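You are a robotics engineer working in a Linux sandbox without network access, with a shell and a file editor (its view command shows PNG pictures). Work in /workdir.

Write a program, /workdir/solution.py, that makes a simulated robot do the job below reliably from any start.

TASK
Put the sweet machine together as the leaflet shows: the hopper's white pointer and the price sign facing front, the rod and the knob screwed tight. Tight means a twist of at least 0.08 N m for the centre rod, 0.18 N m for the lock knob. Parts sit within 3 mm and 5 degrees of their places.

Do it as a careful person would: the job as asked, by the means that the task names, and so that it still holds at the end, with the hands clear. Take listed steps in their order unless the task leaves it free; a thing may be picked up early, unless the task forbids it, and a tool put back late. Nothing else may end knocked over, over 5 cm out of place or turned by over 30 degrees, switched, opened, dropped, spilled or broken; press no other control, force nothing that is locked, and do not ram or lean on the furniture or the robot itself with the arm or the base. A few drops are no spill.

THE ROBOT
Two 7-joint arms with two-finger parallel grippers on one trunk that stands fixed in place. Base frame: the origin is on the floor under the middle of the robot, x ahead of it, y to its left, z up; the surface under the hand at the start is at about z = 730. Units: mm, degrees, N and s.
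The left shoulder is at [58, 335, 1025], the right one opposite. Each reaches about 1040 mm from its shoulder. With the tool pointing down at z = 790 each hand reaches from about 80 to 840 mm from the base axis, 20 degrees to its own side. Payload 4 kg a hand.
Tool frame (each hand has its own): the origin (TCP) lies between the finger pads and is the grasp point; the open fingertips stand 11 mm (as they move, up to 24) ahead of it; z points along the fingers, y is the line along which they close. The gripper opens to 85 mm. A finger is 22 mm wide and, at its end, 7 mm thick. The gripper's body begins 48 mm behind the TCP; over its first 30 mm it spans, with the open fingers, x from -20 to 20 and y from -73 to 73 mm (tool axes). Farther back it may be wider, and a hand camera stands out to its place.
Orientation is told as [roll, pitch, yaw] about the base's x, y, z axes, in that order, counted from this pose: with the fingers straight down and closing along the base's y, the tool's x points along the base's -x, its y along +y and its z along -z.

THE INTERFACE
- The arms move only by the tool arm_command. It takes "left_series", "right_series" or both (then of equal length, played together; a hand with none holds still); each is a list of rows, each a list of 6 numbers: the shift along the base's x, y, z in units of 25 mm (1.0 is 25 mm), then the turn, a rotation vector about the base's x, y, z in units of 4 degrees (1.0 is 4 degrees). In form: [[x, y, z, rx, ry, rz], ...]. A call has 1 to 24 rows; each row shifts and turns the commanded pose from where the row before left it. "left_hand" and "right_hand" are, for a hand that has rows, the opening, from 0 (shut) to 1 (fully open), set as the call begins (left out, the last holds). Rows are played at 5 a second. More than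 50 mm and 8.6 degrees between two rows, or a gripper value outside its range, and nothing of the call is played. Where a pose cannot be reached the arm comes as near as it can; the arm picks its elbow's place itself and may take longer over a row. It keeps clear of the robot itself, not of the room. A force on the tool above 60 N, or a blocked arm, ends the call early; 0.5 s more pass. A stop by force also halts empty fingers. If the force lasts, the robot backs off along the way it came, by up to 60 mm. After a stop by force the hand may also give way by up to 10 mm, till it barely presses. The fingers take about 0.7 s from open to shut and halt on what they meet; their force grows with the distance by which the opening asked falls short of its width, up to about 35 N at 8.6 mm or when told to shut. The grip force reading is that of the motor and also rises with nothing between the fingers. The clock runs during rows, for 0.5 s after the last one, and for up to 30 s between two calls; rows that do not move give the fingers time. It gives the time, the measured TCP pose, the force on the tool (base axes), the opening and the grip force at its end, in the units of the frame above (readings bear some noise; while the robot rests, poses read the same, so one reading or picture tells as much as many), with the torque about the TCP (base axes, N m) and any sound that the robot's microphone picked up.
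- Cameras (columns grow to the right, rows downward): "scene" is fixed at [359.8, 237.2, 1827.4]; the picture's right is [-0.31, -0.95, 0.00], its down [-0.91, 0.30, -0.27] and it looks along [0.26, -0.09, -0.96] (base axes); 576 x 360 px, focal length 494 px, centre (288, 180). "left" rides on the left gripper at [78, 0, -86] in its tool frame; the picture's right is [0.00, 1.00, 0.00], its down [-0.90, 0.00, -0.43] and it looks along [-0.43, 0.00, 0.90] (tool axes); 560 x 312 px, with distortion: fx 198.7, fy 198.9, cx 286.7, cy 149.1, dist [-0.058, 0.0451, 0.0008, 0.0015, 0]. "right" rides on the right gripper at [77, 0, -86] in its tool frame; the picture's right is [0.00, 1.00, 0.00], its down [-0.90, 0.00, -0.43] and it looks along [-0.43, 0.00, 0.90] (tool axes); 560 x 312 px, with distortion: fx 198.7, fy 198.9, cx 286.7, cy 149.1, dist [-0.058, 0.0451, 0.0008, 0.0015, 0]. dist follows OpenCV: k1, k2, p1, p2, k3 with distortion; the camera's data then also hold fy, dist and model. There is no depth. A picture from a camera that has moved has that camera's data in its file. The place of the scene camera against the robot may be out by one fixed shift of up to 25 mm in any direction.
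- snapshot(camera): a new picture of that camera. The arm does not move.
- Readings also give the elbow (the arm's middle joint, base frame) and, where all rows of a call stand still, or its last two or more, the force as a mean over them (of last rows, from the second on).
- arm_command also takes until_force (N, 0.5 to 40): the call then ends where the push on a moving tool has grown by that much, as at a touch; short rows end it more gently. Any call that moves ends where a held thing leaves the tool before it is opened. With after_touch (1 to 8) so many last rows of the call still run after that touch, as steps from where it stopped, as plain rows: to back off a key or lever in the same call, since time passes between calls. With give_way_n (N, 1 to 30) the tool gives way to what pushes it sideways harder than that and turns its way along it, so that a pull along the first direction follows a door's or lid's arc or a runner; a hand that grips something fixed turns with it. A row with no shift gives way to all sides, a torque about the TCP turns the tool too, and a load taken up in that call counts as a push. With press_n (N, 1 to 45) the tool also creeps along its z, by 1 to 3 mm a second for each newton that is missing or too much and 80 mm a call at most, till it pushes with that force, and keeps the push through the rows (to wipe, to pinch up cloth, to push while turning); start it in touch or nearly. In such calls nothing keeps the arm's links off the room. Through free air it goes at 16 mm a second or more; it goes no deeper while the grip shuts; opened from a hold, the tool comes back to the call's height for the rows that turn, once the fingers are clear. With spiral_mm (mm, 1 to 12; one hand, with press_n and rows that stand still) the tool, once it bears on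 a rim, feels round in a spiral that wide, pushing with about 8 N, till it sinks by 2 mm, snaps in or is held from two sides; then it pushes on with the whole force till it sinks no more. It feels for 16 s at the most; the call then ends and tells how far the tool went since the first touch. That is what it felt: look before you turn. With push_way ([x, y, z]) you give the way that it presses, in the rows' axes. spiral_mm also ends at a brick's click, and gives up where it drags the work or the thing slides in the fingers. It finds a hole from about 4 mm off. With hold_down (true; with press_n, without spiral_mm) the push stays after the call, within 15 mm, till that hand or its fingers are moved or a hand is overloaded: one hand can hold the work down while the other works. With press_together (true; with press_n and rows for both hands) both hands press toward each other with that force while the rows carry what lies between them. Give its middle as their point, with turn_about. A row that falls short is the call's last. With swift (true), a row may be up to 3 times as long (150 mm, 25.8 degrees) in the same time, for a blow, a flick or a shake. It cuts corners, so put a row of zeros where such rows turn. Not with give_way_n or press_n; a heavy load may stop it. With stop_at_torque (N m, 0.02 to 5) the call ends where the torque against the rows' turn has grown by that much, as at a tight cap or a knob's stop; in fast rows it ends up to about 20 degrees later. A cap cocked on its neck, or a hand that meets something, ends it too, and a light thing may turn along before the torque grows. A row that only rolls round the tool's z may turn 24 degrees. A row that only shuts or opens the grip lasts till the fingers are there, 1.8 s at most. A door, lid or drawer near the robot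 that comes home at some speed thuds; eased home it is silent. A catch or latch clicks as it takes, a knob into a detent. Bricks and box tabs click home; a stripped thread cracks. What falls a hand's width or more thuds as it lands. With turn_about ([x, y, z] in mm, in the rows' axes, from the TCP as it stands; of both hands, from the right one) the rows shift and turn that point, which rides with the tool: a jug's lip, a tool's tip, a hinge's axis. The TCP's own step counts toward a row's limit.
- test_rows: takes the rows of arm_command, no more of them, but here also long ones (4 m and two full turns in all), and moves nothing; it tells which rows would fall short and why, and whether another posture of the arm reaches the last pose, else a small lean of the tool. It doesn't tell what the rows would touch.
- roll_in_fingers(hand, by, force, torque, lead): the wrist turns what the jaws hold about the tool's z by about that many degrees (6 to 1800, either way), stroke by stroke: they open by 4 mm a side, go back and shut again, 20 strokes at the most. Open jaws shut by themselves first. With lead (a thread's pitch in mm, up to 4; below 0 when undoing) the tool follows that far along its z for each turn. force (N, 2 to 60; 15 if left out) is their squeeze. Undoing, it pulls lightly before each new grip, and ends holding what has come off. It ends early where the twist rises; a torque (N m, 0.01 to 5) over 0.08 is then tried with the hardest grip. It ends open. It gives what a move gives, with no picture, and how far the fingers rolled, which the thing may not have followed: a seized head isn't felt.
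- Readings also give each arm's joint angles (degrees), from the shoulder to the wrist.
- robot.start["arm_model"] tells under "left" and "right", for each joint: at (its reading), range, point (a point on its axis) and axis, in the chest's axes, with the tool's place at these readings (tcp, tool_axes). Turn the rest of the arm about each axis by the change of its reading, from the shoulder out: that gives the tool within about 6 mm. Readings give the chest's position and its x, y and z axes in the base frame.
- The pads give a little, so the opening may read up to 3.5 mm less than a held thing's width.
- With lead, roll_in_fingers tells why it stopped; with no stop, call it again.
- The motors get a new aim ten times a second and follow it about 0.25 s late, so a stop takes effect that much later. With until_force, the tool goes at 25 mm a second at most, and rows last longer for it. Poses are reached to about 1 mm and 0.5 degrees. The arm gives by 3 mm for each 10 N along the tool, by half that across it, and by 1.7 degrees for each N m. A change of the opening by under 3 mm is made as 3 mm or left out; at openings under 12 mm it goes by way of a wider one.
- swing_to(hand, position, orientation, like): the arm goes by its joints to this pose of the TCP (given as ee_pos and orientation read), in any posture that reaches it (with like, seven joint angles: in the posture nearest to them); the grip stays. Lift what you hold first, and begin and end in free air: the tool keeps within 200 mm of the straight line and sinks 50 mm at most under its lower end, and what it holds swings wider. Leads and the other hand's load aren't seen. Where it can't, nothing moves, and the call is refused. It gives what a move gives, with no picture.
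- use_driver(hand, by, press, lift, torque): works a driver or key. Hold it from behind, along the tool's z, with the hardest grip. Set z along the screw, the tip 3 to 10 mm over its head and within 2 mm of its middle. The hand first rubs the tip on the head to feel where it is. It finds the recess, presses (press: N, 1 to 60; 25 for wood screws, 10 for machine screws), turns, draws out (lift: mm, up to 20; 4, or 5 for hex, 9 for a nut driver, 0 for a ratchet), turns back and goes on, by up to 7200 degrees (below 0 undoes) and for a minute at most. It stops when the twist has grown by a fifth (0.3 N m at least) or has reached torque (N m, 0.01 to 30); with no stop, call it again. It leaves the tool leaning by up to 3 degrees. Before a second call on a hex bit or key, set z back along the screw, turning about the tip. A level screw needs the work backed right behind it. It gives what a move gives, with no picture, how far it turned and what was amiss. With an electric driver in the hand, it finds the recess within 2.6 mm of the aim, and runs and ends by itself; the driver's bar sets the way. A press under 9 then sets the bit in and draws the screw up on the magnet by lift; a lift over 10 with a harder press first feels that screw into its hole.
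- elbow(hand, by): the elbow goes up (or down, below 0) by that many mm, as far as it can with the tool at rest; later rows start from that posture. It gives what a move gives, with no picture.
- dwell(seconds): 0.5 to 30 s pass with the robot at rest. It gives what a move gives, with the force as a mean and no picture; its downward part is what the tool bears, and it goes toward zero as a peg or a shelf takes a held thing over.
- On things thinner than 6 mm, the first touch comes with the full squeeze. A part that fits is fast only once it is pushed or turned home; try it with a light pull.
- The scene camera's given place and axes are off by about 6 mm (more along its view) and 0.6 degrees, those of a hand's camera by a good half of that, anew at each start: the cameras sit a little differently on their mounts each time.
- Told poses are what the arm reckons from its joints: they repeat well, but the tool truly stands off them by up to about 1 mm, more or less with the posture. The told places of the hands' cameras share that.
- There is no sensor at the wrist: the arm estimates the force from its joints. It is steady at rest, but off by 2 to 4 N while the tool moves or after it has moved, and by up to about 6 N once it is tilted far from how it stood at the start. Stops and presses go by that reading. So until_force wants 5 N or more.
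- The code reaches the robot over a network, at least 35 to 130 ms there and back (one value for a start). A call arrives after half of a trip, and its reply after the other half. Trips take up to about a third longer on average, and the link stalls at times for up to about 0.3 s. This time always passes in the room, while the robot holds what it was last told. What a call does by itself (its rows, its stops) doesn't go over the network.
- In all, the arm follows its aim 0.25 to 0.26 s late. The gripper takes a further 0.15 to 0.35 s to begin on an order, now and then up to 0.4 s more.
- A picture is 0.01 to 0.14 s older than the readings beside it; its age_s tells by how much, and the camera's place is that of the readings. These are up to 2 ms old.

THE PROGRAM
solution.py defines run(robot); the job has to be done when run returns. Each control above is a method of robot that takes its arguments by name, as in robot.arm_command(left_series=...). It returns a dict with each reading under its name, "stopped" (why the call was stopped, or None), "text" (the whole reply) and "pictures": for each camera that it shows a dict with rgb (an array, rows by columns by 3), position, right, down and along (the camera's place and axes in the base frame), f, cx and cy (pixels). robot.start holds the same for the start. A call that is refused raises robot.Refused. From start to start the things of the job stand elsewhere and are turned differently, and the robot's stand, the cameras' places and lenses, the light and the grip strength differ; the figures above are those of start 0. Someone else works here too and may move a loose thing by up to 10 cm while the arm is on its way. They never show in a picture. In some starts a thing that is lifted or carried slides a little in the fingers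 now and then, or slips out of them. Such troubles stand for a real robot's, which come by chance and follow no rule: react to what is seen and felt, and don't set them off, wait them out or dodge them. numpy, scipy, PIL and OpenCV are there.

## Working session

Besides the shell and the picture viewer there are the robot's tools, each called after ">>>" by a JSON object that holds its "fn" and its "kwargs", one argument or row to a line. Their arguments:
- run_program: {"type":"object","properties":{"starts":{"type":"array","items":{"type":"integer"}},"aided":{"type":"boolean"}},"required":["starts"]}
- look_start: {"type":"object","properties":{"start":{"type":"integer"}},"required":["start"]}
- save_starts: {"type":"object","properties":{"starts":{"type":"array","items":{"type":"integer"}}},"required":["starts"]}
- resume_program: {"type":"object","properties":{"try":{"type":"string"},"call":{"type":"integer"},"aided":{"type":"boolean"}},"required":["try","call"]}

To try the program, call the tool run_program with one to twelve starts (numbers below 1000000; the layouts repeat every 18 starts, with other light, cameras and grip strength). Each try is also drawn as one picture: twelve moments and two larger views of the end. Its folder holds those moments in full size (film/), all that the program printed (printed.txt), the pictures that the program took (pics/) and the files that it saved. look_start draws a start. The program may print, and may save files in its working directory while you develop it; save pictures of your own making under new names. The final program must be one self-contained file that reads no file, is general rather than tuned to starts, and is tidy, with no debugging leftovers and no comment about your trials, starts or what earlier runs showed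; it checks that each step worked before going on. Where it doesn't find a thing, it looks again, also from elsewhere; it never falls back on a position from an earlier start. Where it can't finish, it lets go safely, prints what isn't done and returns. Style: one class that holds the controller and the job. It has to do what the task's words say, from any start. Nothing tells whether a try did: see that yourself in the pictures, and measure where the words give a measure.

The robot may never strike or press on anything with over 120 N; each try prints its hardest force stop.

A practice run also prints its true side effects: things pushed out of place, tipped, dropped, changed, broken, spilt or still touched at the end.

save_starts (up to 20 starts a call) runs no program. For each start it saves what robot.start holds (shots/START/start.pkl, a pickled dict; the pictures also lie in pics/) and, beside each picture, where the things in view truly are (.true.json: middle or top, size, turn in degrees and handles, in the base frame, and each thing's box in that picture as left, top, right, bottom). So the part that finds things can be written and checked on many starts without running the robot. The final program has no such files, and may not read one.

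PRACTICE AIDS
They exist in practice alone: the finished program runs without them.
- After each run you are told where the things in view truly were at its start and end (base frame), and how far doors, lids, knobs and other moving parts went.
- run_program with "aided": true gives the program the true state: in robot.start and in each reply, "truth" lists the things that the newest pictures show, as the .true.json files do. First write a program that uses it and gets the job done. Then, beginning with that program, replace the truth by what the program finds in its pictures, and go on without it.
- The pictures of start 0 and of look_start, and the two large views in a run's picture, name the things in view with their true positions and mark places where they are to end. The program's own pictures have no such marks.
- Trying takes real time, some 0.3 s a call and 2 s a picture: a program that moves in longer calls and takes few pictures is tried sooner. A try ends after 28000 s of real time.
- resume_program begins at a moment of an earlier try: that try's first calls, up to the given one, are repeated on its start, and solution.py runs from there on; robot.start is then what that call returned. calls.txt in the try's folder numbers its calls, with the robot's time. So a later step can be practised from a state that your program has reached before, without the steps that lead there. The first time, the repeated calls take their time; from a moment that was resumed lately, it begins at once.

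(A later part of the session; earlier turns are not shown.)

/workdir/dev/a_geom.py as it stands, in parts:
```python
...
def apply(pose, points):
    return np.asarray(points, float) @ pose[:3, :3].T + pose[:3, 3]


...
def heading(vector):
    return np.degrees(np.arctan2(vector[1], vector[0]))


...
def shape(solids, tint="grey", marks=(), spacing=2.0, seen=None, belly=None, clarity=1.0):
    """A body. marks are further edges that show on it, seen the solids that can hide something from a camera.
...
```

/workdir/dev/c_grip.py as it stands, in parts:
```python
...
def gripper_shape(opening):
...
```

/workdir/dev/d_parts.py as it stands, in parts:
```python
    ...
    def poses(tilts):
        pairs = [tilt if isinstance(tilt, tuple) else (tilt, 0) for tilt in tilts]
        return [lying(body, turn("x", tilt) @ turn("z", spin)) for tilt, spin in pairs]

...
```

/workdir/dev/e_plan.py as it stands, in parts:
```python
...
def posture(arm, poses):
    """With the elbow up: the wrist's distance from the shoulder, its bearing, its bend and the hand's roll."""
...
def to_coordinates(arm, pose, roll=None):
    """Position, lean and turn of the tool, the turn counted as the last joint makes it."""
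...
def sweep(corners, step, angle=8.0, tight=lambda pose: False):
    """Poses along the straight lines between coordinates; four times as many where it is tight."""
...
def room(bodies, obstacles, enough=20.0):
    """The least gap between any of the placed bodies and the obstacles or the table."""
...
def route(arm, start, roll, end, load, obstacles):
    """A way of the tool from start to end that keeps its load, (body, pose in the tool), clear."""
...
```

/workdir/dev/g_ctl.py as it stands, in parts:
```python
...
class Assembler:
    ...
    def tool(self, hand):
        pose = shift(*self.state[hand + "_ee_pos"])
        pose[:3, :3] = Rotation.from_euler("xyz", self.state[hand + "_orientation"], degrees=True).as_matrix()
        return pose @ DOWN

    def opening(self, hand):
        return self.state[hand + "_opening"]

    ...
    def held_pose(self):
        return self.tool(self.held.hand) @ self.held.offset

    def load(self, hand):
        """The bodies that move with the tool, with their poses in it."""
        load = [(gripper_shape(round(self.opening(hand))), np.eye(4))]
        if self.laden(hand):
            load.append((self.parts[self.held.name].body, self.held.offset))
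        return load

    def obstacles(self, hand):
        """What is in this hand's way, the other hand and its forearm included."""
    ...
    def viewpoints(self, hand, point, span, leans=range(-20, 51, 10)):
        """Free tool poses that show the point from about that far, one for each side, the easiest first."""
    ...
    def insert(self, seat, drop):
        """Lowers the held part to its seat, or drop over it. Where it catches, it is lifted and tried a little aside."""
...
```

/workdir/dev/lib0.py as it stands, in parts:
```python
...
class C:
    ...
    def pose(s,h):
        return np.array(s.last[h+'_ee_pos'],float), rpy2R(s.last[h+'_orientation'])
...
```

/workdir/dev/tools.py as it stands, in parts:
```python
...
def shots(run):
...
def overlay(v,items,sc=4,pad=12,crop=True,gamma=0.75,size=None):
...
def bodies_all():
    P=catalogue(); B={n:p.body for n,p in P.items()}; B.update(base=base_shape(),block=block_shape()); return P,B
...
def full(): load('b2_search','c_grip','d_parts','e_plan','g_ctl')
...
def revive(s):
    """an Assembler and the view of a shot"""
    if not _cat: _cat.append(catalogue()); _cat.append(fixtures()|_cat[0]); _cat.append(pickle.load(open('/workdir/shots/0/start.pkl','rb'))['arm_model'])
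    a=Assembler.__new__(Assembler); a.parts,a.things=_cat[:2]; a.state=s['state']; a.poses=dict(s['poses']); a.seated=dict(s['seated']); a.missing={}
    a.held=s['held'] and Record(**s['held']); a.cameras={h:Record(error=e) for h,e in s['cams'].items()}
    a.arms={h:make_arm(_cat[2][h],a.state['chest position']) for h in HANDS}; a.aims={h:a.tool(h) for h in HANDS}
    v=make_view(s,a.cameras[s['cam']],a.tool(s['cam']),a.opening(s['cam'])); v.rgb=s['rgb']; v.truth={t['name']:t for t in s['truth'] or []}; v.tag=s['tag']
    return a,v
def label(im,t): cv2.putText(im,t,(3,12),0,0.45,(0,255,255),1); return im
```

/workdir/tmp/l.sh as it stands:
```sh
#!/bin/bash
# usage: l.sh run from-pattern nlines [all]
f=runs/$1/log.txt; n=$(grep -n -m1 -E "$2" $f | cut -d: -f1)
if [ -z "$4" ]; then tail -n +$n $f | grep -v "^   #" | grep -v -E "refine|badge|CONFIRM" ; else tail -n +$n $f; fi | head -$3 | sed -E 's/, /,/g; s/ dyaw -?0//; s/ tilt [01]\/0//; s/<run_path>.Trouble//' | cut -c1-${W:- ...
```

View /workdir/tmp/a.png

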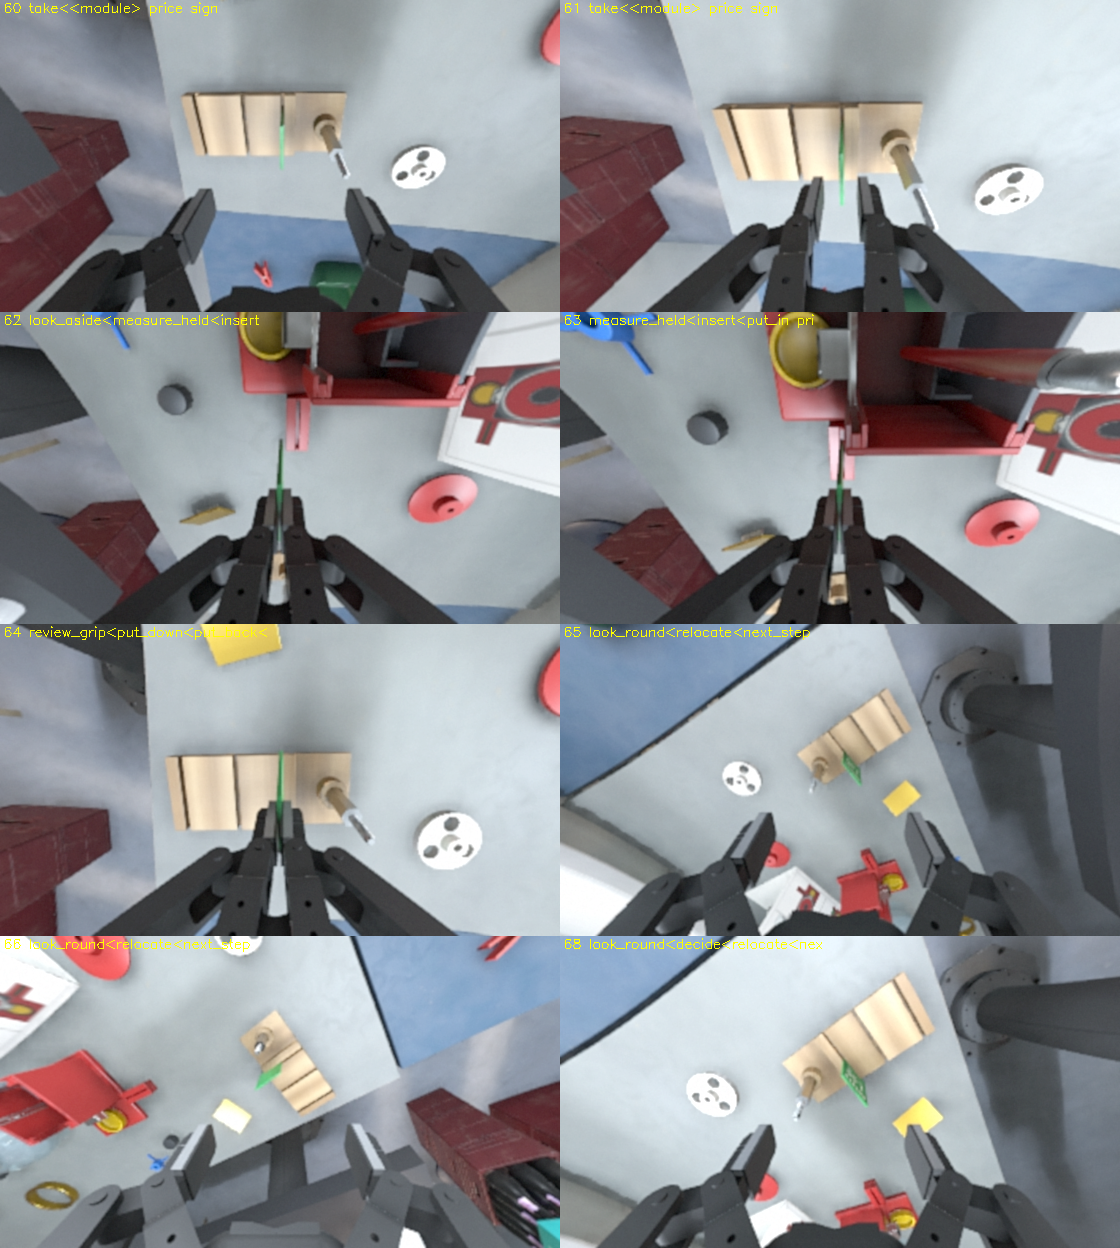

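View /workdir/tmp/o.png

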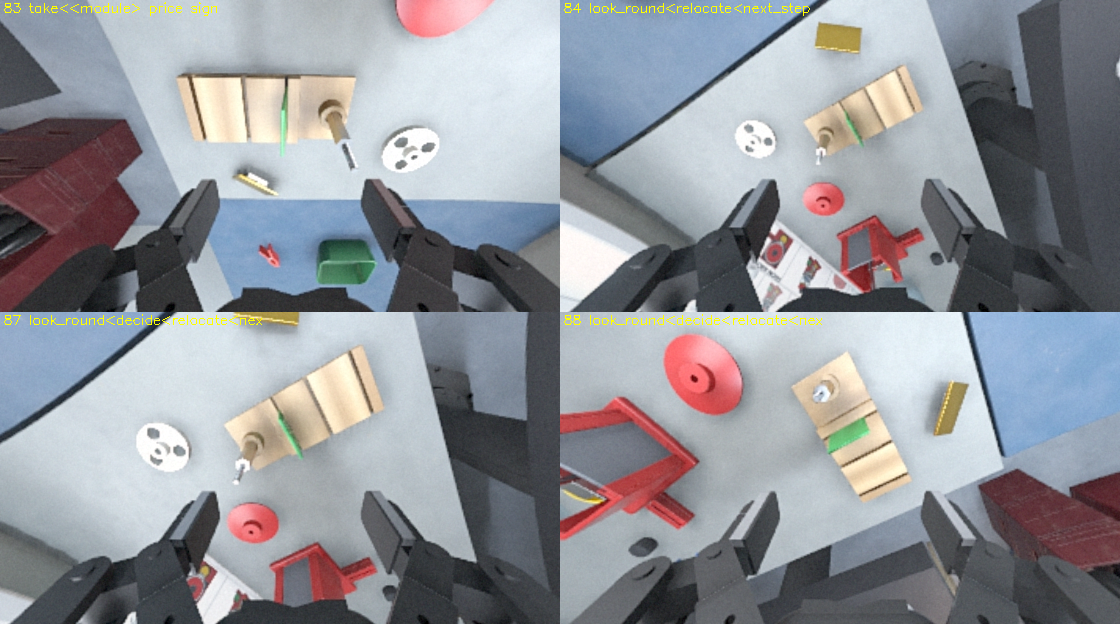

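```bash
cd /workdir; W=210 tmp/l.sh 024_start26 "PLAN chute plate" 110 | cut -c1-190
```

```text
PLAN chute plate right legs 1  w 65 call 178
  PIC 46 right take<<module> chute plate
  PIC 47 right take<<module> chute plate
  PIC 48 right look_aside<measure_held<insert<put_in chute plate
  PIC 49 right measure_held<insert<put_in chute plate
  PIC 50 left look_from<measure_held<insert<put_in chute plate
  MACHINE 0.77 err [-1.0,-0.3,-0.1]
  MACHINE 0.73 err [-0.9,-0.3,-0.3] dyaw 1
  MEASURE chute plate 0.66 step [1.7,0.6,1.8,-3.0,-1.0,1.7] err [-0.2,-0.7,0.7] dyaw -4 tilt 3/6 | seen off [1.7,0.6,95.8,-1.0,-3.3,0.1] TRUE off [2.7,-0.1,95.0] yaw 5 tilt 6
  LOWER chute plate left 84.8 tried [-0.2,0.2,84.8,0.3,0.1,0.1] F [0.1,-1.5,-2.1]
  LOWER chute plate left 85.0 tried [0.6,-1.4,85.0,0.1,-0.2,0.1] F [0.0,-0.4,0.0]
  PIC 51 right measure_held<insert<put_in chute plate
  MACHINE 0.76 err [-1.0,-0.3,0.0] dyaw 1
  MEASURE chute plate 0.76 step [0.1,-0.1,0.4,-0.3,-0.6,0.2] err [0.1,-0.2,-0.2] dyaw -4 tilt 1/3 | seen off [0.3,-1.8,87.8,-0.5,-0.6,0.1] TRUE off [1.6,-2.0,88.0] yaw 5 tilt 3
  LOWER chute plate left 84.0 tried [-0.0,1.5,84.0,-0.2,0.0,0.2] F [1.5,-0.1,-1.3]
  LOWER chute plate left 84.1 tried [0.2,-1.5,84.1,0.1,0.3,-0.3] F [0.2,-1.3,-0.2]
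  LOWER chute plate left 84.1 tried [1.2,-0.4,84.1,-0.1,0.2,-0.1] F [0.9,-2.3,-0.9]
  LOWER chute plate left 84.0 tried [-0.8,-0.4,84.0,0.2,0.1,-0.0] F [-1.4,-0.5,1.8]
  LOWER chute plate left 84.4 tried [0.9,0.2,84.4,0.1,-0.1,0.1] F [0.6,-0.8,-0.7]
  PIC 52 right look_aside<measure_held<insert<put_in chute plate
  PIC 53 right measure_held<insert<put_in chute plate
  PIC 54 left look_from<measure_held<insert<put_in chute plate
  MACHINE 0.77 err [-1.2,-0.2,-0.1]
  MACHINE 0.73 err [-0.9,-0.4,-0.3] dyaw 1
  MEASURE chute plate 0.69 step [-0.2,-0.2,0.1,-0.8,0.1,-0.3] err [-0.1,-0.2,0.4] dyaw -4 tilt 1/3 | seen off [1.4,0.2,98.5,0.2,-0.7,0.9] TRUE off [2.7,-0.1,98.0] yaw 5 tilt 3
  LOWER chute plate left 83.9 tried [-1.1,0.8,83.9,0.2,0.3,-0.1] F [1.8,-3.8,0.8]
  LOWER chute plate left 83.9 tried [0.2,-0.3,83.9,0.1,0.2,0.9] F [-1.6,-1.7,1.4]
  LOWER chute plate left 82.3 tried [-0.1,1.6,82.3,0.2,0.1,-1.0] F [1.4,-2.0,1.5]
  LOWER chute plate left 83.9 tried [0.1,-0.9,83.9,-0.4,-0.1,-0.9] F [-0.5,-2.1,0.7]
  LOWER chute plate left 83.7 tried [-1.6,-2.0,83.7,0.3,0.1,0.6] F [-1.2,0.0,-0.2]
  PIC 55 right measure_held<insert<put_in chute plate
  MACHINE 0.76 err [-0.9,-0.2,-0.0]
  MEASURE chute plate 0.76 step [-0.0,-0.3,0.1,-0.1,-0.2,0.0] err [0.1,-0.3,0.5] dyaw -4 tilt 0/2 | seen off [-0.7,-2.6,86.5,0.0,-0.1,0.6] TRUE off [0.5,-3.0,86.0] yaw 5 tilt 2
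  LOWER chute plate left 82.0 tried [0.9,1.8,82.1,-0.1,-0.3,0.1] F [0.2,-0.5,0.2]
  LOWER chute plate left 83.6 tried [-0.7,-2.0,83.6,0.3,0.1,0.6] F [-0.1,-1.3,-0.6]
  LOWER chute plate left 82.3 tried [0.2,1.0,82.3,0.3,0.0,-0.9] F [1.2,-2.1,0.5]
  LOWER chute plate left 81.9 tried [-0.2,1.7,82.0,-0.2,-0.2,0.2] F [-0.8,-2.6,-0.8]
  LOWER chute plate left 83.4 tried [0.1,-2.7,83.4,0.0,0.4,-0.3] F [-1.4,-1.5,-1.0]
  PIC 56 right look_aside<measure_held<insert<put_in chute plate
  PIC 57 right measure_held<insert<put_in chute plate
  PIC 58 left look_from<measure_held<insert<put_in chute plate
  MACHINE 0.78 err [-1.0,0.0,-0.2]
  MACHINE 0.73 err [-0.9,-0.3,-0.2] dyaw 1
  MEASURE chute plate 0.69 step [-0.1,-0.1,0.1,-0.5,0.5,-0.6] err [-0.2,-0.1,0.5] dyaw -3 tilt 1/2 | seen off [0.5,-2.6,98.7,0.7,0.4,0.4] TRUE off [1.5,-3.0,98.0] yaw 4 tilt 2
  LOWER chute plate left 82.2 tried [-0.2,2.2,82.2,0.1,-0.1,-0.1] F [-0.7,-1.3,-1.0]
  LOWER chute plate left 83.5 tried [-0.9,0.3,83.5,0.1,0.2,1.4] F [1.3,-0.1,0.4]
  LOWER chute plate left 83.6 tried [-1.3,-1.0,83.6,-0.1,-0.2,-0.4] F [1.4,-0.8,-0.7]
  LOWER chute plate left 83.5 tried [0.1,0.5,83.5,-0.2,0.2,1.1] F [-0.7,0.1,-1.7]
  LOWER chute plate left 83.3 tried [-0.4,-0.2,83.3,-0.2,0.4,-1.0] F [-0.5,0.9,0.8]
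  PIC 59 right measure_held<insert<put_in chute plate
  MACHINE 0.74 err [-0.8,-0.2,-0.1]
  MEASURE chute plate 0.74 step [-0.1,-0.1,-0.1,0.1,-0.0,-0.0] err [-0.4,-0.4,0.7] dyaw -3 tilt 0/2 | seen off [0.0,-0.5,86.8,-0.2,0.4,-0.9] TRUE off [0.7,-1.0,86.0] yaw 3 tilt 2
  LOWER chute plate left 83.7 tried [-0.3,-1.6,83.7,0.2,-0.2,1.1] F [1.2,-1.6,-0.6]
  LOWER chute plate left 83.4 tried [0.0,3.4,83.4,0.1,-0.0,0.2] F [0.3,-1.7,-0.4]
  LOWER chute plate left 83.3 tried [0.8,-2.5,83.3,0.1,0.3,0.1] F [0.9,-1.6,0.1]
  LOWER chute plate left 83.6 tried [-1.5,1.6,83.6,-0.0,-0.1,0.0] F [0.7,-2.7,0.7]
  LOWER chute plate left 82.5 tried [1.2,0.4,82.5,0.1,0.2,-0.4] F [0.1,-2.9,-0.1]
  PIC 60 right look_aside<measure_held<insert<put_in chute plate
  PIC 61 right measure_held<insert<put_in chute plate
  PIC 62 left look_from<measure_held<insert<put_in chute plate
  MACHINE 0.77 err [-0.9,-0.0,-0.1]
  MACHINE 0.73 err [-1.0,-0.4,-0.4] dyaw 1
  MEASURE chute plate 0.71 step [-0.2,-0.1,0.1,-0.5,0.6,-0.4] err [-0.1,-0.1,-0.1] dyaw -2 tilt 1/2 | seen off [0.8,1.3,98.0,0.7,0.2,0.1] TRUE off [1.8,1.0,98.0] yaw 3 tilt 2
  LOWER chute plate left 83.5 tried [0.4,-2.2,83.6,-0.3,-0.1,-0.9] F [-0.7,-0.4,0.2]
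TROUBLE : it does not go in
  PIC 63 right review_grip<put_down<put_back<get_clear chute plate
  REVIEW [-0.4,-0.1,0.0,0.0,0.3,-0.3] err [-0.2,-0.2,0.3] dyaw -1 tilt 40/41
  LOWER chute plate left 1.2 tried [238.4,216.6,-9.7,23.4,41.9,114.9] F [1.5,-1.2,0.9]
  PIC 64 right look_round<relocate<next_step chute plate
  PIC 65 right look_round<relocate<next_step chute plate
  PIC 66 right look_round<relocate<next_step chute plate
  CAND chute plate [(0.51,[355,-388,738],40),(0.51,[355,-388,738],40),(0.35,[346,-395,747],174),(0.34,[288,-221,747],174)]
DECIDE chute plate True err [0.3,0.3,-0.6] tilt 40/38
PLAN chute plate right legs 1  w 65 call 472
  PIC 67 right take<<module> chute plate
  PIC 68 right take<<module> chute plate
  PIC 69 right look_aside<measure_held<insert<put_in chute plate
  PIC 70 right measure_held<insert<put_in chute plate
  PIC 71 left look_from<measure_held<insert<put_in chute plate
  MACHINE 0.77 err [-0.9,-0.4,-0.0]
  MACHINE 0.72 err [-0.9,-0.3,-0.3] dyaw 1
  MEASURE chute plate 0.73 step [0.1,0.4,4.5,-3.8,-1.5,2.2] err [0.2,-0.8,0.8] dyaw -4 tilt 4/6 | seen off [2.1,-3.5,94.9,-1.7,-4.1,-0.1] TRUE off [3.5,-4.2,94.0] yaw 4 tilt 6
  LOWER chute plate left 84.3 tried [-0.6,0.0,84.4,-0.2,0.0,0.1] F [1.0,-0.8,-0.1]
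  LOWER chute plate left 84.0 tried [-0.5,0.1,84.1,-0.3,0.4,-0.0] F [-0.1,-3.0,-0.6]
  PIC 72 right measure_held<insert<put_in chute plate
  MACHINE 0.77 err [-0.9,-0.5,-0.1]
  MEASURE chute plate 0.77 step [-0.1,-0.0,0.4,-0.2,-0.2,0.0] err [-0.6,-0.8,0.1] dyaw -3 tilt 0/2 | seen off [0.2,-0.4,87.2,0.1,0.1,0.2] TRUE off [0.7,-1.0,87.0] yaw 4 tilt 2
  LOWER chute plate left 83.9 tried [0.3,-1.1,83.9,-0.4,0.2,-0.1] F [2.1,-0.6,-1.3]
  LOWER chute plate left 82.1 tried [0.8,1.0,82.0,0.2,0.1,0.3] F [-0.3,-3.5,-0.4]
  LOWER chute plate left 82.2 tried [-0.1,1.0,82.1,0.2,0.1,-0.2] F [0.1,0.4,0.2]
  LOWER chute plate left 84.1 tried [0.2,-0.0,84.0,0.3,0.2,0.3] F [-0.1,0.0,2.4]
  LOWER chute plate left 84.0 tried [-0.3,-2.3,84.0,-0.1,-0.2,-0.2] F [0.7,-2.2,0.0]
  PIC 73 right look_aside<measure_held<insert<put_in chute plate
  PIC 74 right measure_held<insert<put_in chute plate
  PIC 75 left look_from<measure_held<insert<put_in chute plate
  MACHINE 0.77 err [-1.0,-0.2,0.1]
  MACHINE 0.72 err [-1.1,-0.4,-0.3] dyaw 1
  MEASURE chute plate 0.72 step [-0.6,-0.1,-0.0,-0.5,0.8,-0.5] err [-0.2,-0.3,0.8] dyaw -2 tilt 1/3 | seen off [-0.5,-1.5,97.7,0.7,-0.5,0.5] TRUE off [0.6,-2.0,97.0] yaw 3 tilt 3
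  LOWER chute plate left 82.2 tried [-0.2,1.8,82.2,0.0,0.1,0.0] F [2.4,-3.8,0.7]
  LOWER chute plate left 83.5 tried [-1.3,-1.4,83.5,-0.1,0.1,0.1] F [-1.9,0.0,0.5]
  LOWER chute plate left 82.0 tried [0.4,0.1,81.9,0.1,0.1,-0.5] F [-1.4,-2.0,0.2]
  LOWER chute plate left 83.9 tried [1.7,-1.2,83.9,-0.3,-0.3,0.1] F [-0.1,0.3,0.8]
  LOWER chute plate left 83.5 tried [-0.6,-1.6,83.5,-0.1,0.2,1.1] F [0.1,-0.1,1.5]
  PIC 76 right measure_held<insert<put_in chute plate
  MACHINE 0.75 err [-0.9,-0.6,-0.0] dyaw 1
  MEASURE chute plate 0.75 step [0.2,-0.2,-0.1,-0.1,0.9,0.2] err [0.1,-0.5,0.5] dyaw -3 tilt 1/3 | seen off [0.3,-1.8,86.5,0.8,-0.1,0.8] TRUE off [1.6,-2.0,86.0] yaw 4 tilt 3
  LOWER chute plate left 82.2 tried [-0.2,-0.4,82.2,-0.0,-0.3,-1.1] F [0.3,-0.2,-3.0]
  LOWER chute plate left 83.4 tried [-0.7,0.7,83.3,0.2,0.1,-0.3] F [1.2,-0.3,1.2]
  LOWER chute plate left 83.6 tried [0.4,-2.5,83.6,-0.4,-0.2,0.2] F [0.0,-1.6,1.3]
  LOWER chute plate left 83.5 tried [-0.1,2.4,83.5,-0.1,-0.0,-0.2] F [3.0,-2.5,1.9]
```

```bash
cd /workdir; export OMP_NUM_THREADS=1; cat > tmp/ov.py <<'E'
"""overlay of the held part as known in the NEXT shot: usage ov.py RUN "(ids)" nextid"""
import sys; sys.path.insert(0,'dev'); import tools; tools.full(); from tools import *
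P,B=bodies_all(); ims=[]; S=shots(sys.argv[1]); ids=eval(sys.argv[2]); nxt=S[int(sys.argv[3])]
for i in ids:
    a,v=revive(S[i]); h=nxt['held']; tool=a.tool(h['hand']); pose=tool@h['offset']; body=B[h['name']]
    cover=[(gripper_shape(round(a.opening(h['hand']))),tool)]*(S[i]['cam']!=h['hand'])
    im=overlay(v,[(body,pose,cover)],size=520,pad=25)
    o=np.zeros((420,520,3),np.uint8); o[:min(420,im.shape[0]),:min(520,im.shape[1])]=im[:420,:520]; ims.append(label(o,str(i)))
while len(ims)%2: ims.append(ims[0]*0)
cv2.imwrite('tmp/o.png',np.vstack([np.hstack(ims[k:k+2]) for k in range(0,len(ims),2)]))
E
python tmp/ov.py 024_start26 "(52,53,54,55)" 55
```

```text
(no output)
```

View /workdir/tmp/o.png

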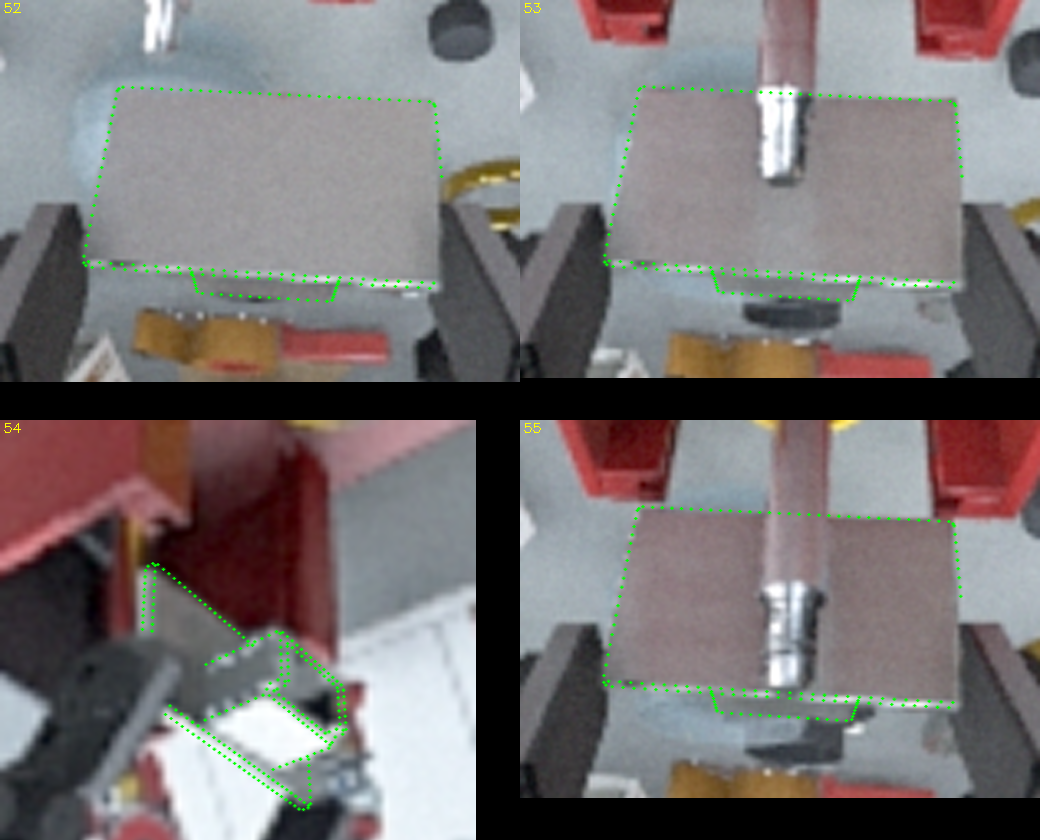

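```bash
cd /workdir; for r in runs/02[34]*; do echo $r; grep -E "MEASURE chute|LOWER chute" $r/log.txt | sed -E 's/, /,/g; s/step.*err/err/' | (head -1; tail -2 | head -1) | cut -c1-170; grep -c "LOWER chute" $r/log.txt; done; grep -E "MEASURE chute|LOWER chute" runs/024_start26/log.txt | tail -9 | sed -E 's/, /,/g; s/step.*err/err/'
```

```text
runs/023_start20
  MEASURE chute plate 0.74 err [-0.0,0.5,-0.8] dyaw -0 tilt 1/1 | seen off [-0.2,-0.2,98.2,-1.5,0.1,-0.0] TRUE off [-0.3,-0.9,99.0] yaw 0 tilt 1
1
runs/023_start21
  MEASURE chute plate 0.54 err [0.6,-0.4,0.7] dyaw -0 tilt 1/1 | seen off [0.0,0.3,98.4,-0.3,0.5,-0.5] TRUE off [1.5,-0.1,98.0] yaw 0 tilt 1
1
runs/023_start22
0
runs/023_start23
  MEASURE chute plate 0.58 err [-0.1,-0.4,2.8] dyaw 0 tilt 1/1 | seen off [-0.6,-4.1,94.5,-0.9,0.3,-0.2] TRUE off [-0.9,-3.4,92.0] yaw -1 tilt 1
2
runs/023_start24
  MEASURE chute plate 0.69 err [0.4,-0.9,1.2] dyaw -0 tilt 0/3 | seen off [0.4,0.7,97.1,0.3,-0.2,0.3] TRUE off [0.5,0.8,96.0] yaw 0 tilt 3
1
runs/023_start25
  MEASURE chute plate 0.67 err [-0.2,0.2,-0.1] dyaw -0 tilt 2/2 | seen off [0.4,-2.2,98.7,-1.9,0.1,-0.4] TRUE off [0.6,-2.3,99.0] yaw 0 tilt 2
1
runs/024_start22
  MEASURE chute plate 0.68 err [0.3,0.3,-0.6] dyaw -0 tilt 1/1 | seen off [0.9,0.6,98.6,0.4,-0.6,-0.3] TRUE off [2.5,-0.0,99.0] yaw 0 tilt 1
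1
runs/024_start23
  MEASURE chute plate 0.69 err [0.1,-1.0,1.0] dyaw 0 tilt 1/1 | seen off [-1.3,-1.7,98.3,-0.5,-0.3,-0.3] TRUE off [-1.8,-1.6,98.0] yaw -1 tilt 1
1
runs/024_start26
  MEASURE chute plate 0.66 err [-0.2,-0.7,0.7] dyaw -4 tilt 3/6 | seen off [1.7,0.6,95.8,-1.0,-3.3,0.1] TRUE off [2.7,-0.1,95.0] yaw 5 tilt 6
  MEASURE chute plate 0.66 err [-0.1,-1.2,0.7] dyaw -0 tilt 1/0 | seen off [0.8,1.1,62.0,-0.5,0.5,0.4] TRUE off [1.2,-0.5,61.0] yaw 0 tilt 0
50
runs/024_start27
  MEASURE chute plate 0.61 err [-1.2,-2.1,0.8] dyaw 1 tilt 1/1 | seen off [-2.5,1.0,97.0,-1.5,-0.0,-0.2] TRUE off [-2.2,1.2,97.0] yaw -1 tilt 1
1
runs/024_start28
  LOWER chute plate left 0.5 tried [227.3,8.7,-10.6,32.7,-29.3,-80.4] F [0.3,-1.2,1.4]
2
runs/024_start38
  MEASURE chute plate 0.68 err [0.1,-0.4,1.4] dyaw 1 tilt 1/1 | seen off [-0.4,-1.0,98.9,-1.0,-0.3,-0.2] TRUE off [-0.3,-1.9,98.0] yaw -1 tilt 1
1
  LOWER chute plate left 83.5 tried [-0.1,2.4,83.5,-0.1,-0.0,-0.2] F [3.0,-2.5,1.9]
  LOWER chute plate left 83.6 tried [1.3,-0.8,83.6,-0.0,-0.1,1.2] F [2.1,-3.0,0.3]
  MEASURE chute plate 0.70 err [-0.2,-0.3,1.1] dyaw -2 tilt 1/3 | seen off [0.6,-0.7,98.0,1.1,-0.1,1.4] TRUE off [1.7,-1.0,97.0] yaw 4 tilt 3
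  LOWER chute plate left 83.2 tried [-1.1,-1.1,83.2,-0.2,0.1,1.1] F [0.7,0.7,0.9]
  LOWER chute plate left 82.2 tried [-0.5,1.5,82.2,0.3,-0.1,1.0] F [-0.6,-1.3,1.7]
  LOWER chute plate left 72.0 tried [0.7,-0.2,72.0,0.2,0.1,-1.2] F [0.8,-0.8,-3.4]
  LOWER chute plate left 61.5 tried [1.1,2.2,61.4,0.5,0.1,0.6] F [0.9,3.4,1.2]
  MEASURE chute plate 0.66 err [-0.1,-1.2,0.7] dyaw -0 tilt 1/0 | seen off [0.8,1.1,62.0,-0.5,0.5,0.4] TRUE off [1.2,-0.5,61.0] yaw 0 tilt 0
  MEASURE chute plate 0.70 err [0.4,0.1,-0.7] dyaw -0 tilt 0/1 | seen off [0.2,0.1,-0.7,-0.2,0.2,0.3] TRUE off [1.2,-0.5,0.0] yaw 0 tilt 1
```

```bash
cd /workdir; export OMP_NUM_THREADS=1; for r in runs/02[234]*; do echo $r $(grep -E "PIC.*measure_held" $r/log.txt | grep -v look_aside | awk '{k=($4 ~ /look_from/)?"H":"m"; n=$5$6; if(n!=p){printf " %s:", substr(n,1,7); p=n}; printf "%s",k}' | tr ' ' '\n' | grep -E "chute|price|coinpl|centre"); done; cat > tmp/h3.py <<'E'
import sys; sys.path.insert(0,'dev'); import tools; tools.full(); from tools import *
S=shots('024_start28'); a,v=revive(S[63]); a.working='right'
print(a.poses['base'][:3,3], heading(a.poses['base'][:2,0]), a.tool('right')[:3])
pt=apply(a.held_pose(),a.parts['price sign'].body.middle); print(pt)
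for one in a.viewpoints('left',pt,230,(-45,-35,-25)): print(one.facing,one.side,round(one.cost,1),one.pose[:3,3])
E
python tmp/h3.py; grep -A6 "PIC 63" runs/024_start28/log.txt | cut -c1-220
```

```text
runs/022_start0
runs/022_start1
runs/023_start20 chutepl:mHm pricesi:mHm coinpla:mHmm centrer:mH
runs/023_start21 chutepl:mHm pricesi:mm coinpla:mHmm centrer:mH
runs/023_start22
runs/023_start23 chutepl:mHm
runs/023_start24 chutepl:mHm pricesi:mHm coinpla:mHmm centrer:mH
runs/023_start25 chutepl:mHm pricesi:mHm coinpla:mHm centrer:mH
runs/024_start22 chutepl:mHm pricesi:mHmmHm coinpla:mHm centrer:mH
runs/024_start23 chutepl:mHm pricesi:mHm coinpla:mHmmHm centrer:mH
runs/024_start26 chutepl:mHmmHmmHmmHmHmmHmmHm
runs/024_start27 chutepl:mHm pricesi:mmmm coinpla:mHm centrer:mH
runs/024_start28 chutepl:mHm pricesi:m
runs/024_start38 chutepl:mHm pricesi:mHm coinpla:mHm centrer:mHmH
[694.38  52.1  730.63] -95.45572016932722 [[  0.1    1.    -0.01 636.2 ]
 [  0.99  -0.1   -0.09 -28.8 ]
 [ -0.09   0.    -1.   834.7 ]]
[636.13 -30.18 796.49]
0 [-1. -0. -0.] 3.2 [511.02 -30.18 912.76]
330 [-0.87  0.5  -0.  ] 4.6 [527.78  32.37 912.76]
  PIC 63 right measure_held<insert<put_in price sign
   #291 t=544.0 l arm_c n=2  -> [419.6, 520.8, 1058.5] F[0.2, -1.9, -0.7] M[0.4, 0.09, 0.2] o=85.2 q=[-22, 13, 6, 88, -1, 78, 2]  
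  MACHINE 0.70 err [0.2, -1.1, -0.3] dyaw -0 tilt 0/0
  MEASURE price sign 0.70 step [-1.6, -0.1, 0.6, 1.1, -18.7, 0.1] err [-2.1, -13.9, 2.5] dyaw 0 tilt 19/0 | seen off [14.0, -1.1, 29.7, -1.0, -18.9, -0.3] TRUE off [0.8, -0.5, 27.0] yaw -1 tilt 0
TROUBLE <run_path>.Trouble: it has swung round in the fingers
   #293 t=548.3 r arm_c n=10 {'until_force': 12} -> [636.3, -28.3, 874.7] F[0.4, 0.7, 0.0] M[-0.29, 0.04, -0.19] o=2.9 q=[24, 59, -15, 43, 17, 82, 48]  
   #294 t=551.8 r arm_c n=13  -> [582.5, -198.8, 930.7] F[0.2, 0.7, 0.2] M[-0.13, 0.0, 0.13] o=2.9 q=[-4, 38, -26, 77, 10, 65, 70]  
```

```bash
cd /workdir; export OMP_NUM_THREADS=1; cat >> tmp/h3.py <<'E'
for run,i in (('024_start28',63),):
  S=shots(run); a,v=revive(S[i]); hand='left'
  one=a.viewpoints('left',pt,230,(-45,-35,-25))[1]
  arm=a.arms[hand]; roll=a.state[hand+"_joint angles"][6]*arm.roll_sign
  print(to_coordinates(arm,a.aims[hand],roll),to_coordinates(arm,one.pose))
  r=route(arm,a.aims[hand],roll,one.pose,a.load(hand),a.obstacles(hand)); print(r is None)
  for p in sweep([to_coordinates(arm,a.aims[hand],roll),to_coordinates(arm,one.pose)],30,12):
    print(p[:3,3],np.round(posture(arm,p)),round(room([(b,p@o) for b,o in a.load(hand)],a.obstacles(hand),50.)))
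E
python tmp/h3.py; sed -n 1,244p dev/a_geom.py | grep -n "^def \|^[A-Z]* =" 
```

```text
[694.38  52.1  730.63] -95.45572016932722 [[  0.1    1.    -0.01 636.2 ]
 [  0.99  -0.1   -0.09 -28.8 ]
 [ -0.09   0.    -1.   834.7 ]]
[636.13 -30.18 796.49]
0 [-1. -0. -0.] 3.2 [511.02 -30.18 912.76]
330 [-0.87  0.5  -0.  ] 4.6 [527.78  32.37 912.76]
[ 419.6   520.8  1058.4     0.09    0.05  207.  ] [527.78  32.37 912.76 -22.5  -38.97 -30.  ]
True
[ 424.75  497.54 1051.46] [518.  25.  75. -10.] 50
[ 429.9   474.28 1044.53] [504.  23.  72. -20.] 50
[ 435.05  451.02 1037.59] [491.  21.  69. -30.] 50
[ 440.21  427.77 1030.66] [477.  19.  65. -39.] 50
[ 445.36  404.51 1023.72] [464.  16.  62. -49.] 50
[ 450.51  381.25 1016.79] [451.  14.  58. -59.] 50
[ 455.66  357.99 1009.85] [439.  11.  54. -69.] 50
[ 460.81  334.73 1002.92] [427.   8.  50. -79.] 50
[465.96 311.47 995.98] [415.   5.  46. -89.] 50
[471.12 288.22 989.05] [404.   2.  41. -99.] 50
[476.27 264.96 982.11] [ 394.   -2.   36. -109.] 50
[481.42 241.7  975.17] [ 384.   -5.   31. -119.] 50
[486.57 218.44 968.24] [ 376.   -8.   26. -130.] 50
[491.72 195.18 961.3 ] [ 368.  -12.   21. -141.] 50
[496.87 171.92 954.37] [ 362.  -15.   16. -153.] 50
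[502.02 148.67 947.43] [ 357.  -19.   11. -168.] 49
[507.18 125.41 940.5 ] [354. -22.   6. 168.] 49
[512.33 102.15 933.56] [352. -25.   3.  97.] 37
[517.48  78.89 926.63] [352. -29.   6.  30.] 43
[522.63  55.63 919.69] [353. -32.  11.   6.] 45
[527.78  32.37 912.76] [357. -35.  15.  -9.] 36
18:UP = np.array([0.0, 0.0, 1.0])
19:TABLE = 730.0
22:def shift(x=0.0, y=0.0, z=0.0):
28:def turn(axis, angle):
36:def about(point, angle):
41:def twist(step):
48:def inverse(pose):
55:def apply(pose, points):
59:def difference(start, end):
65:def heading(vector):
69:def upright(pose):
74:def wrap(angle, period=360.0):
78:def norm(vector):
82:def unit(vector):
87:DOWN = turn("y", 180)
92:def segment(start, end, spacing=2.0):
99:def circle(radius, z, axis=(0.0, 0.0), count=None):
105:def joined(edges):
109:def half_planes(outline):
118:def prism(outline, low, high, frame=np.eye(4)):
129:def box(x0, x1, y0, y1, z0, z1, frame=np.eye(4)):
133:def lathe(outline, axis=(0.0, 0.0)):
143:def tube(inner, outer, low, high, axis=(0.0, 0.0)):
147:def distance(solids, points):
159:def edges_of(solids, spacing):
176:def contours_of(body, eye):
202:def shape(solids, tint="grey", marks=(), spacing=2.0, seen=None, belly=None, clarity=1.0):
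215:def clearance(body, pose, other, where, enough=20.0):
226:def hidden(body, pose, points, eye, margin=-0.15):
```

```bash
cd /workdir; export OMP_NUM_THREADS=1; cat > tmp/tr.py <<'E'
import sys; sys.path.insert(0,'dev'); import tools; from tools import *
S=shots(sys.argv[1]); last={}
for i,s in enumerate(S):
    for t in s['truth'] or []:
        if t['name'] in sys.argv[2:]:
            k=(tuple(t['centre']),t['yaw'],t['tilt'])
            if last.get(t['name'])!=k: print(i,s['call'],s['tag'][:40],t['name'],k); last[t['name']]=k
E
python tmp/tr.py 024_start26 "parts block" "price sign" "centre rod"; grep -n -E "^   #(17[89]|18[0-9]) " runs/024_start26/log.txt | cut -c1-200
```

```text
0 0 survey<<module><_run_code<_run_module_as price sign ((487.0, -465.0, 768.0), -90.0, 0)
0 0 survey<<module><_run_code<_run_module_as centre rod ((540.0, -465.0, 789.0), -90.0, 0)
0 0 survey<<module><_run_code<_run_module_as parts block ((467.0, -465.0, 743.0), -90.0, 0)
69 489 look_aside<measure_held<insert<put_in ch price sign ((482.0, -457.0, 768.0), -91.0, 3)
69 489 look_aside<measure_held<insert<put_in ch centre rod ((536.0, -462.0, 789.0), -91.0, 0)
83 679 take<<module> price sign parts block ((463.0, -461.0, 743.0), -91.0, 0)
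222:   #179 t=333.9 r arm_c n=9  -> [354.1, -403.0, 848.2] F[1.4, -0.4, -0.4] M[0.01, 0.35, -0.07] o=85.2 q=[-46, 24, -30, 125, 4, 37, 49]  
228:   #182 t=335.8 r arm_c n=1 {'right_hand': 1.0} -> [354.3, -402.9, 848.3] F[1.4, -0.3, -0.2] M[-0.01, 0.37, -0.06] o=85.2 q=[-46, 24, -30, 125, 4, 37, 49]  
229:   #183 t=339.2 r arm_c n=14 {'until_force': 10} -> [354.2, -393.1, 793.5] F[-0.9, -1.4, -1.3] M[0.05, -0.1, -0.05] o=85.2 q=[-39, 31, -24, 129, 9, 24, 44]  
235:   #186 t=341.1 r arm_c n=1 {'until_force': 12} -> [354.2, -394.1, 793.7] F[-1.7, -0.2, 0.6] M[-0.15, -0.04, -0.03] o=85.2 q=[-39, 32, -24, 128, 9, 25, 44]  
236:   #188 t=342.9 r arm_c n=1 {'until_force': 12} -> [354.2, -393.0, 793.8] F[-1.1, -0.9, 0.2] M[-0.06, -0.03, 0.06] o=85.2 q=[-38, 32, -24, 128, 9, 25, 44]  
```

```bash
cd /workdir; export OMP_NUM_THREADS=1; awk '/PIC 66 /,/PIC 69 /' runs/024_start26/log.txt | grep -E "^   #|PLAN|PIC" | cut -c1-170; awk '/PIC 63 /,/PIC 64 /' runs/024_start26/log.txt | grep -E "^   #" | cut -c1-170; python tmp/cb.py 024_start26 "(67,68,63,64)"
```

```text
  PIC 66 right look_round<relocate<next_step chute plate
PLAN chute plate right legs 1  w 65 call 472
   #473 t=719.9 r arm_c n=5  -> [349.4, -407.6, 846.7] F[0.1, -0.4, -0.8] M[-0.1, 0.16, -0.07] o=85.2 q=[-49, 23, -27, 128, -3, 33, 63]  
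  PIC 67 right take<<module> chute plate
   #476 t=721.8 r arm_c n=1 {'right_hand': 1.0} -> [349.5, -407.5, 846.9] F[-0.1, -0.1, -0.6] M[-0.15, 0.14, -0.08] o=85.2 q=[-49, 23, -27, 128, -3, 33, 63]  
   #477 t=725.1 r arm_c n=14 {'until_force': 10} -> [352.2, -394.4, 793.4] F[0.9, -1.7, 1.7] M[0.07, 0.12, 0.05] o=85.2 q=[-43, 31, -23, 131, 0, 21, 60]  
  PIC 68 right take<<module> chute plate
   #480 t=729.4 r arm_c n=13 {'until_force': 8} -> [353.4, -389.5, 769.0] F[0.2, -1.4, -0.6] M[0.22, -0.09, 0.12] o=85.2 q=[-39, 35, -21, 132, 0, 16, 58]  
   #482 t=731.9 r arm_c n=1 {'right_hand': 0.61} -> [354.2, -389.8, 772.0] F[1.9, -2.3, 7.9] M[0.06, 0.37, -0.1] o=65.6 q=[-39, 34, -20, 132, 0, 16, 58]  
   #483 t=734.5 r arm_c n=10 {'until_force': 25} -> [354.3, -389.7, 808.9] F[1.1, -0.7, -1.9] M[0.03, 0.24, -0.16] o=65.6 q=[-42, 28, -24, 130, 0, 24, 58]  
   #484 t=736.6 r arm_c n=7  -> [372.9, -342.6, 882.4] F[1.0, -1.7, -0.1] M[0.29, 0.04, -0.18] o=65.6 q=[-37, 18, -28, 124, -5, 39, 51]  
   #485 t=740.2 r arm_c n=14  -> [497.3, -232.3, 980.3] F[-0.6, -1.3, -0.4] M[0.09, -0.24, -0.26] o=65.6 q=[-17, 24, -21, 94, -15, 63, -26]  
   #486 t=743.3 r arm_c n=13  -> [593.7, -146.7, 882.4] F[-0.1, -1.7, -0.7] M[0.11, 0.0, -0.05] o=65.6 q=[-2, 44, -9, 81, -27, 58, -74]  
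   #487 t=745.5 r arm_c n=8 {'until_force': 10} -> [576.2, -164.6, 912.4] F[2.6, -0.4, -1.4] M[0.15, 0.4, 0.06] o=65.6 q=[-5, 39, -11, 83, -26, 60, -74]  
  PIC 69 right look_aside<measure_held<insert<put_in chute plate
   #454 t=682.5 r arm_c n=2 {'until_force': 8} -> [353.3, -390.2, 790.9] F[0.6, -2.8, -0.7] M[0.33, 0.21, -0.04] o=65.6 q=[-32, 29, -17, 131, 3, 20, 49]  
   #455 t=685.8 r arm_c n=14 {'until_force': 6} -> [353.6, -391.0, 776.8] F[0.3, 0.1, 0.8] M[-0.14, 0.11, -0.03] o=65.6 q=[-31, 32, -16, 132, 4, 17, 49]  
   #456 t=688.4 r arm_c n=14 {'until_force': 6} -> [353.8, -390.7, 770.4] F[1.8, -1.2, 1.3] M[0.04, 0.44, 0.13] o=65.6 q=[-31, 33, -15, 132, 4, 16, 49] stopped in row 10 
   #458 t=690.7 r arm_c n=1 {'right_hand': 1.0} -> [353.9, -390.6, 770.5] F[0.7, -1.7, -0.4] M[0.17, 0.12, -0.07] o=85.2 q=[-30, 33, -14, 132, 4, 16, 48]  
   #459 t=693.3 r arm_c n=10 {'until_force': 15} -> [352.5, -397.0, 821.2] F[-0.1, -2.4, 0.2] M[0.24, -0.1, -0.11] o=85.2 q=[-34, 24, -18, 130, 2, 27, 51]  
   #461 t=695.0 r arm_c n=1 {'right_hand': 1.0} -> [352.9, -396.8, 820.9] F[0.0, -0.7, -1.6] M[0.02, 0.03, -0.28] o=85.2 q=[-34, 25, -18, 130, 2, 27, 50]  
   #462 t=698.0 r arm_c n=12 {'until_force': 15} -> [351.1, -403.8, 880.4] F[1.7, -2.6, -0.7] M[0.28, 0.23, -0.11] o=85.2 q=[-39, 16, -21, 125, -1, 40, 54]  
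   #463 t=699.5 r arm_c n=5  -> [350.6, -403.4, 980.4] F[1.2, -1.4, -0.2] M[0.26, 0.15, -0.06] o=85.2 q=[-41, 5, -21, 114, -5, 61, 58]  
   #464 t=704.3 r arm_c n=21  -> [341.0, -413.8, 987.8] F[0.7, -1.8, 1.4] M[0.27, 0.11, -0.01] o=85.2 q=[-27, 2, -11, 115, 1, 62, -104]  
```

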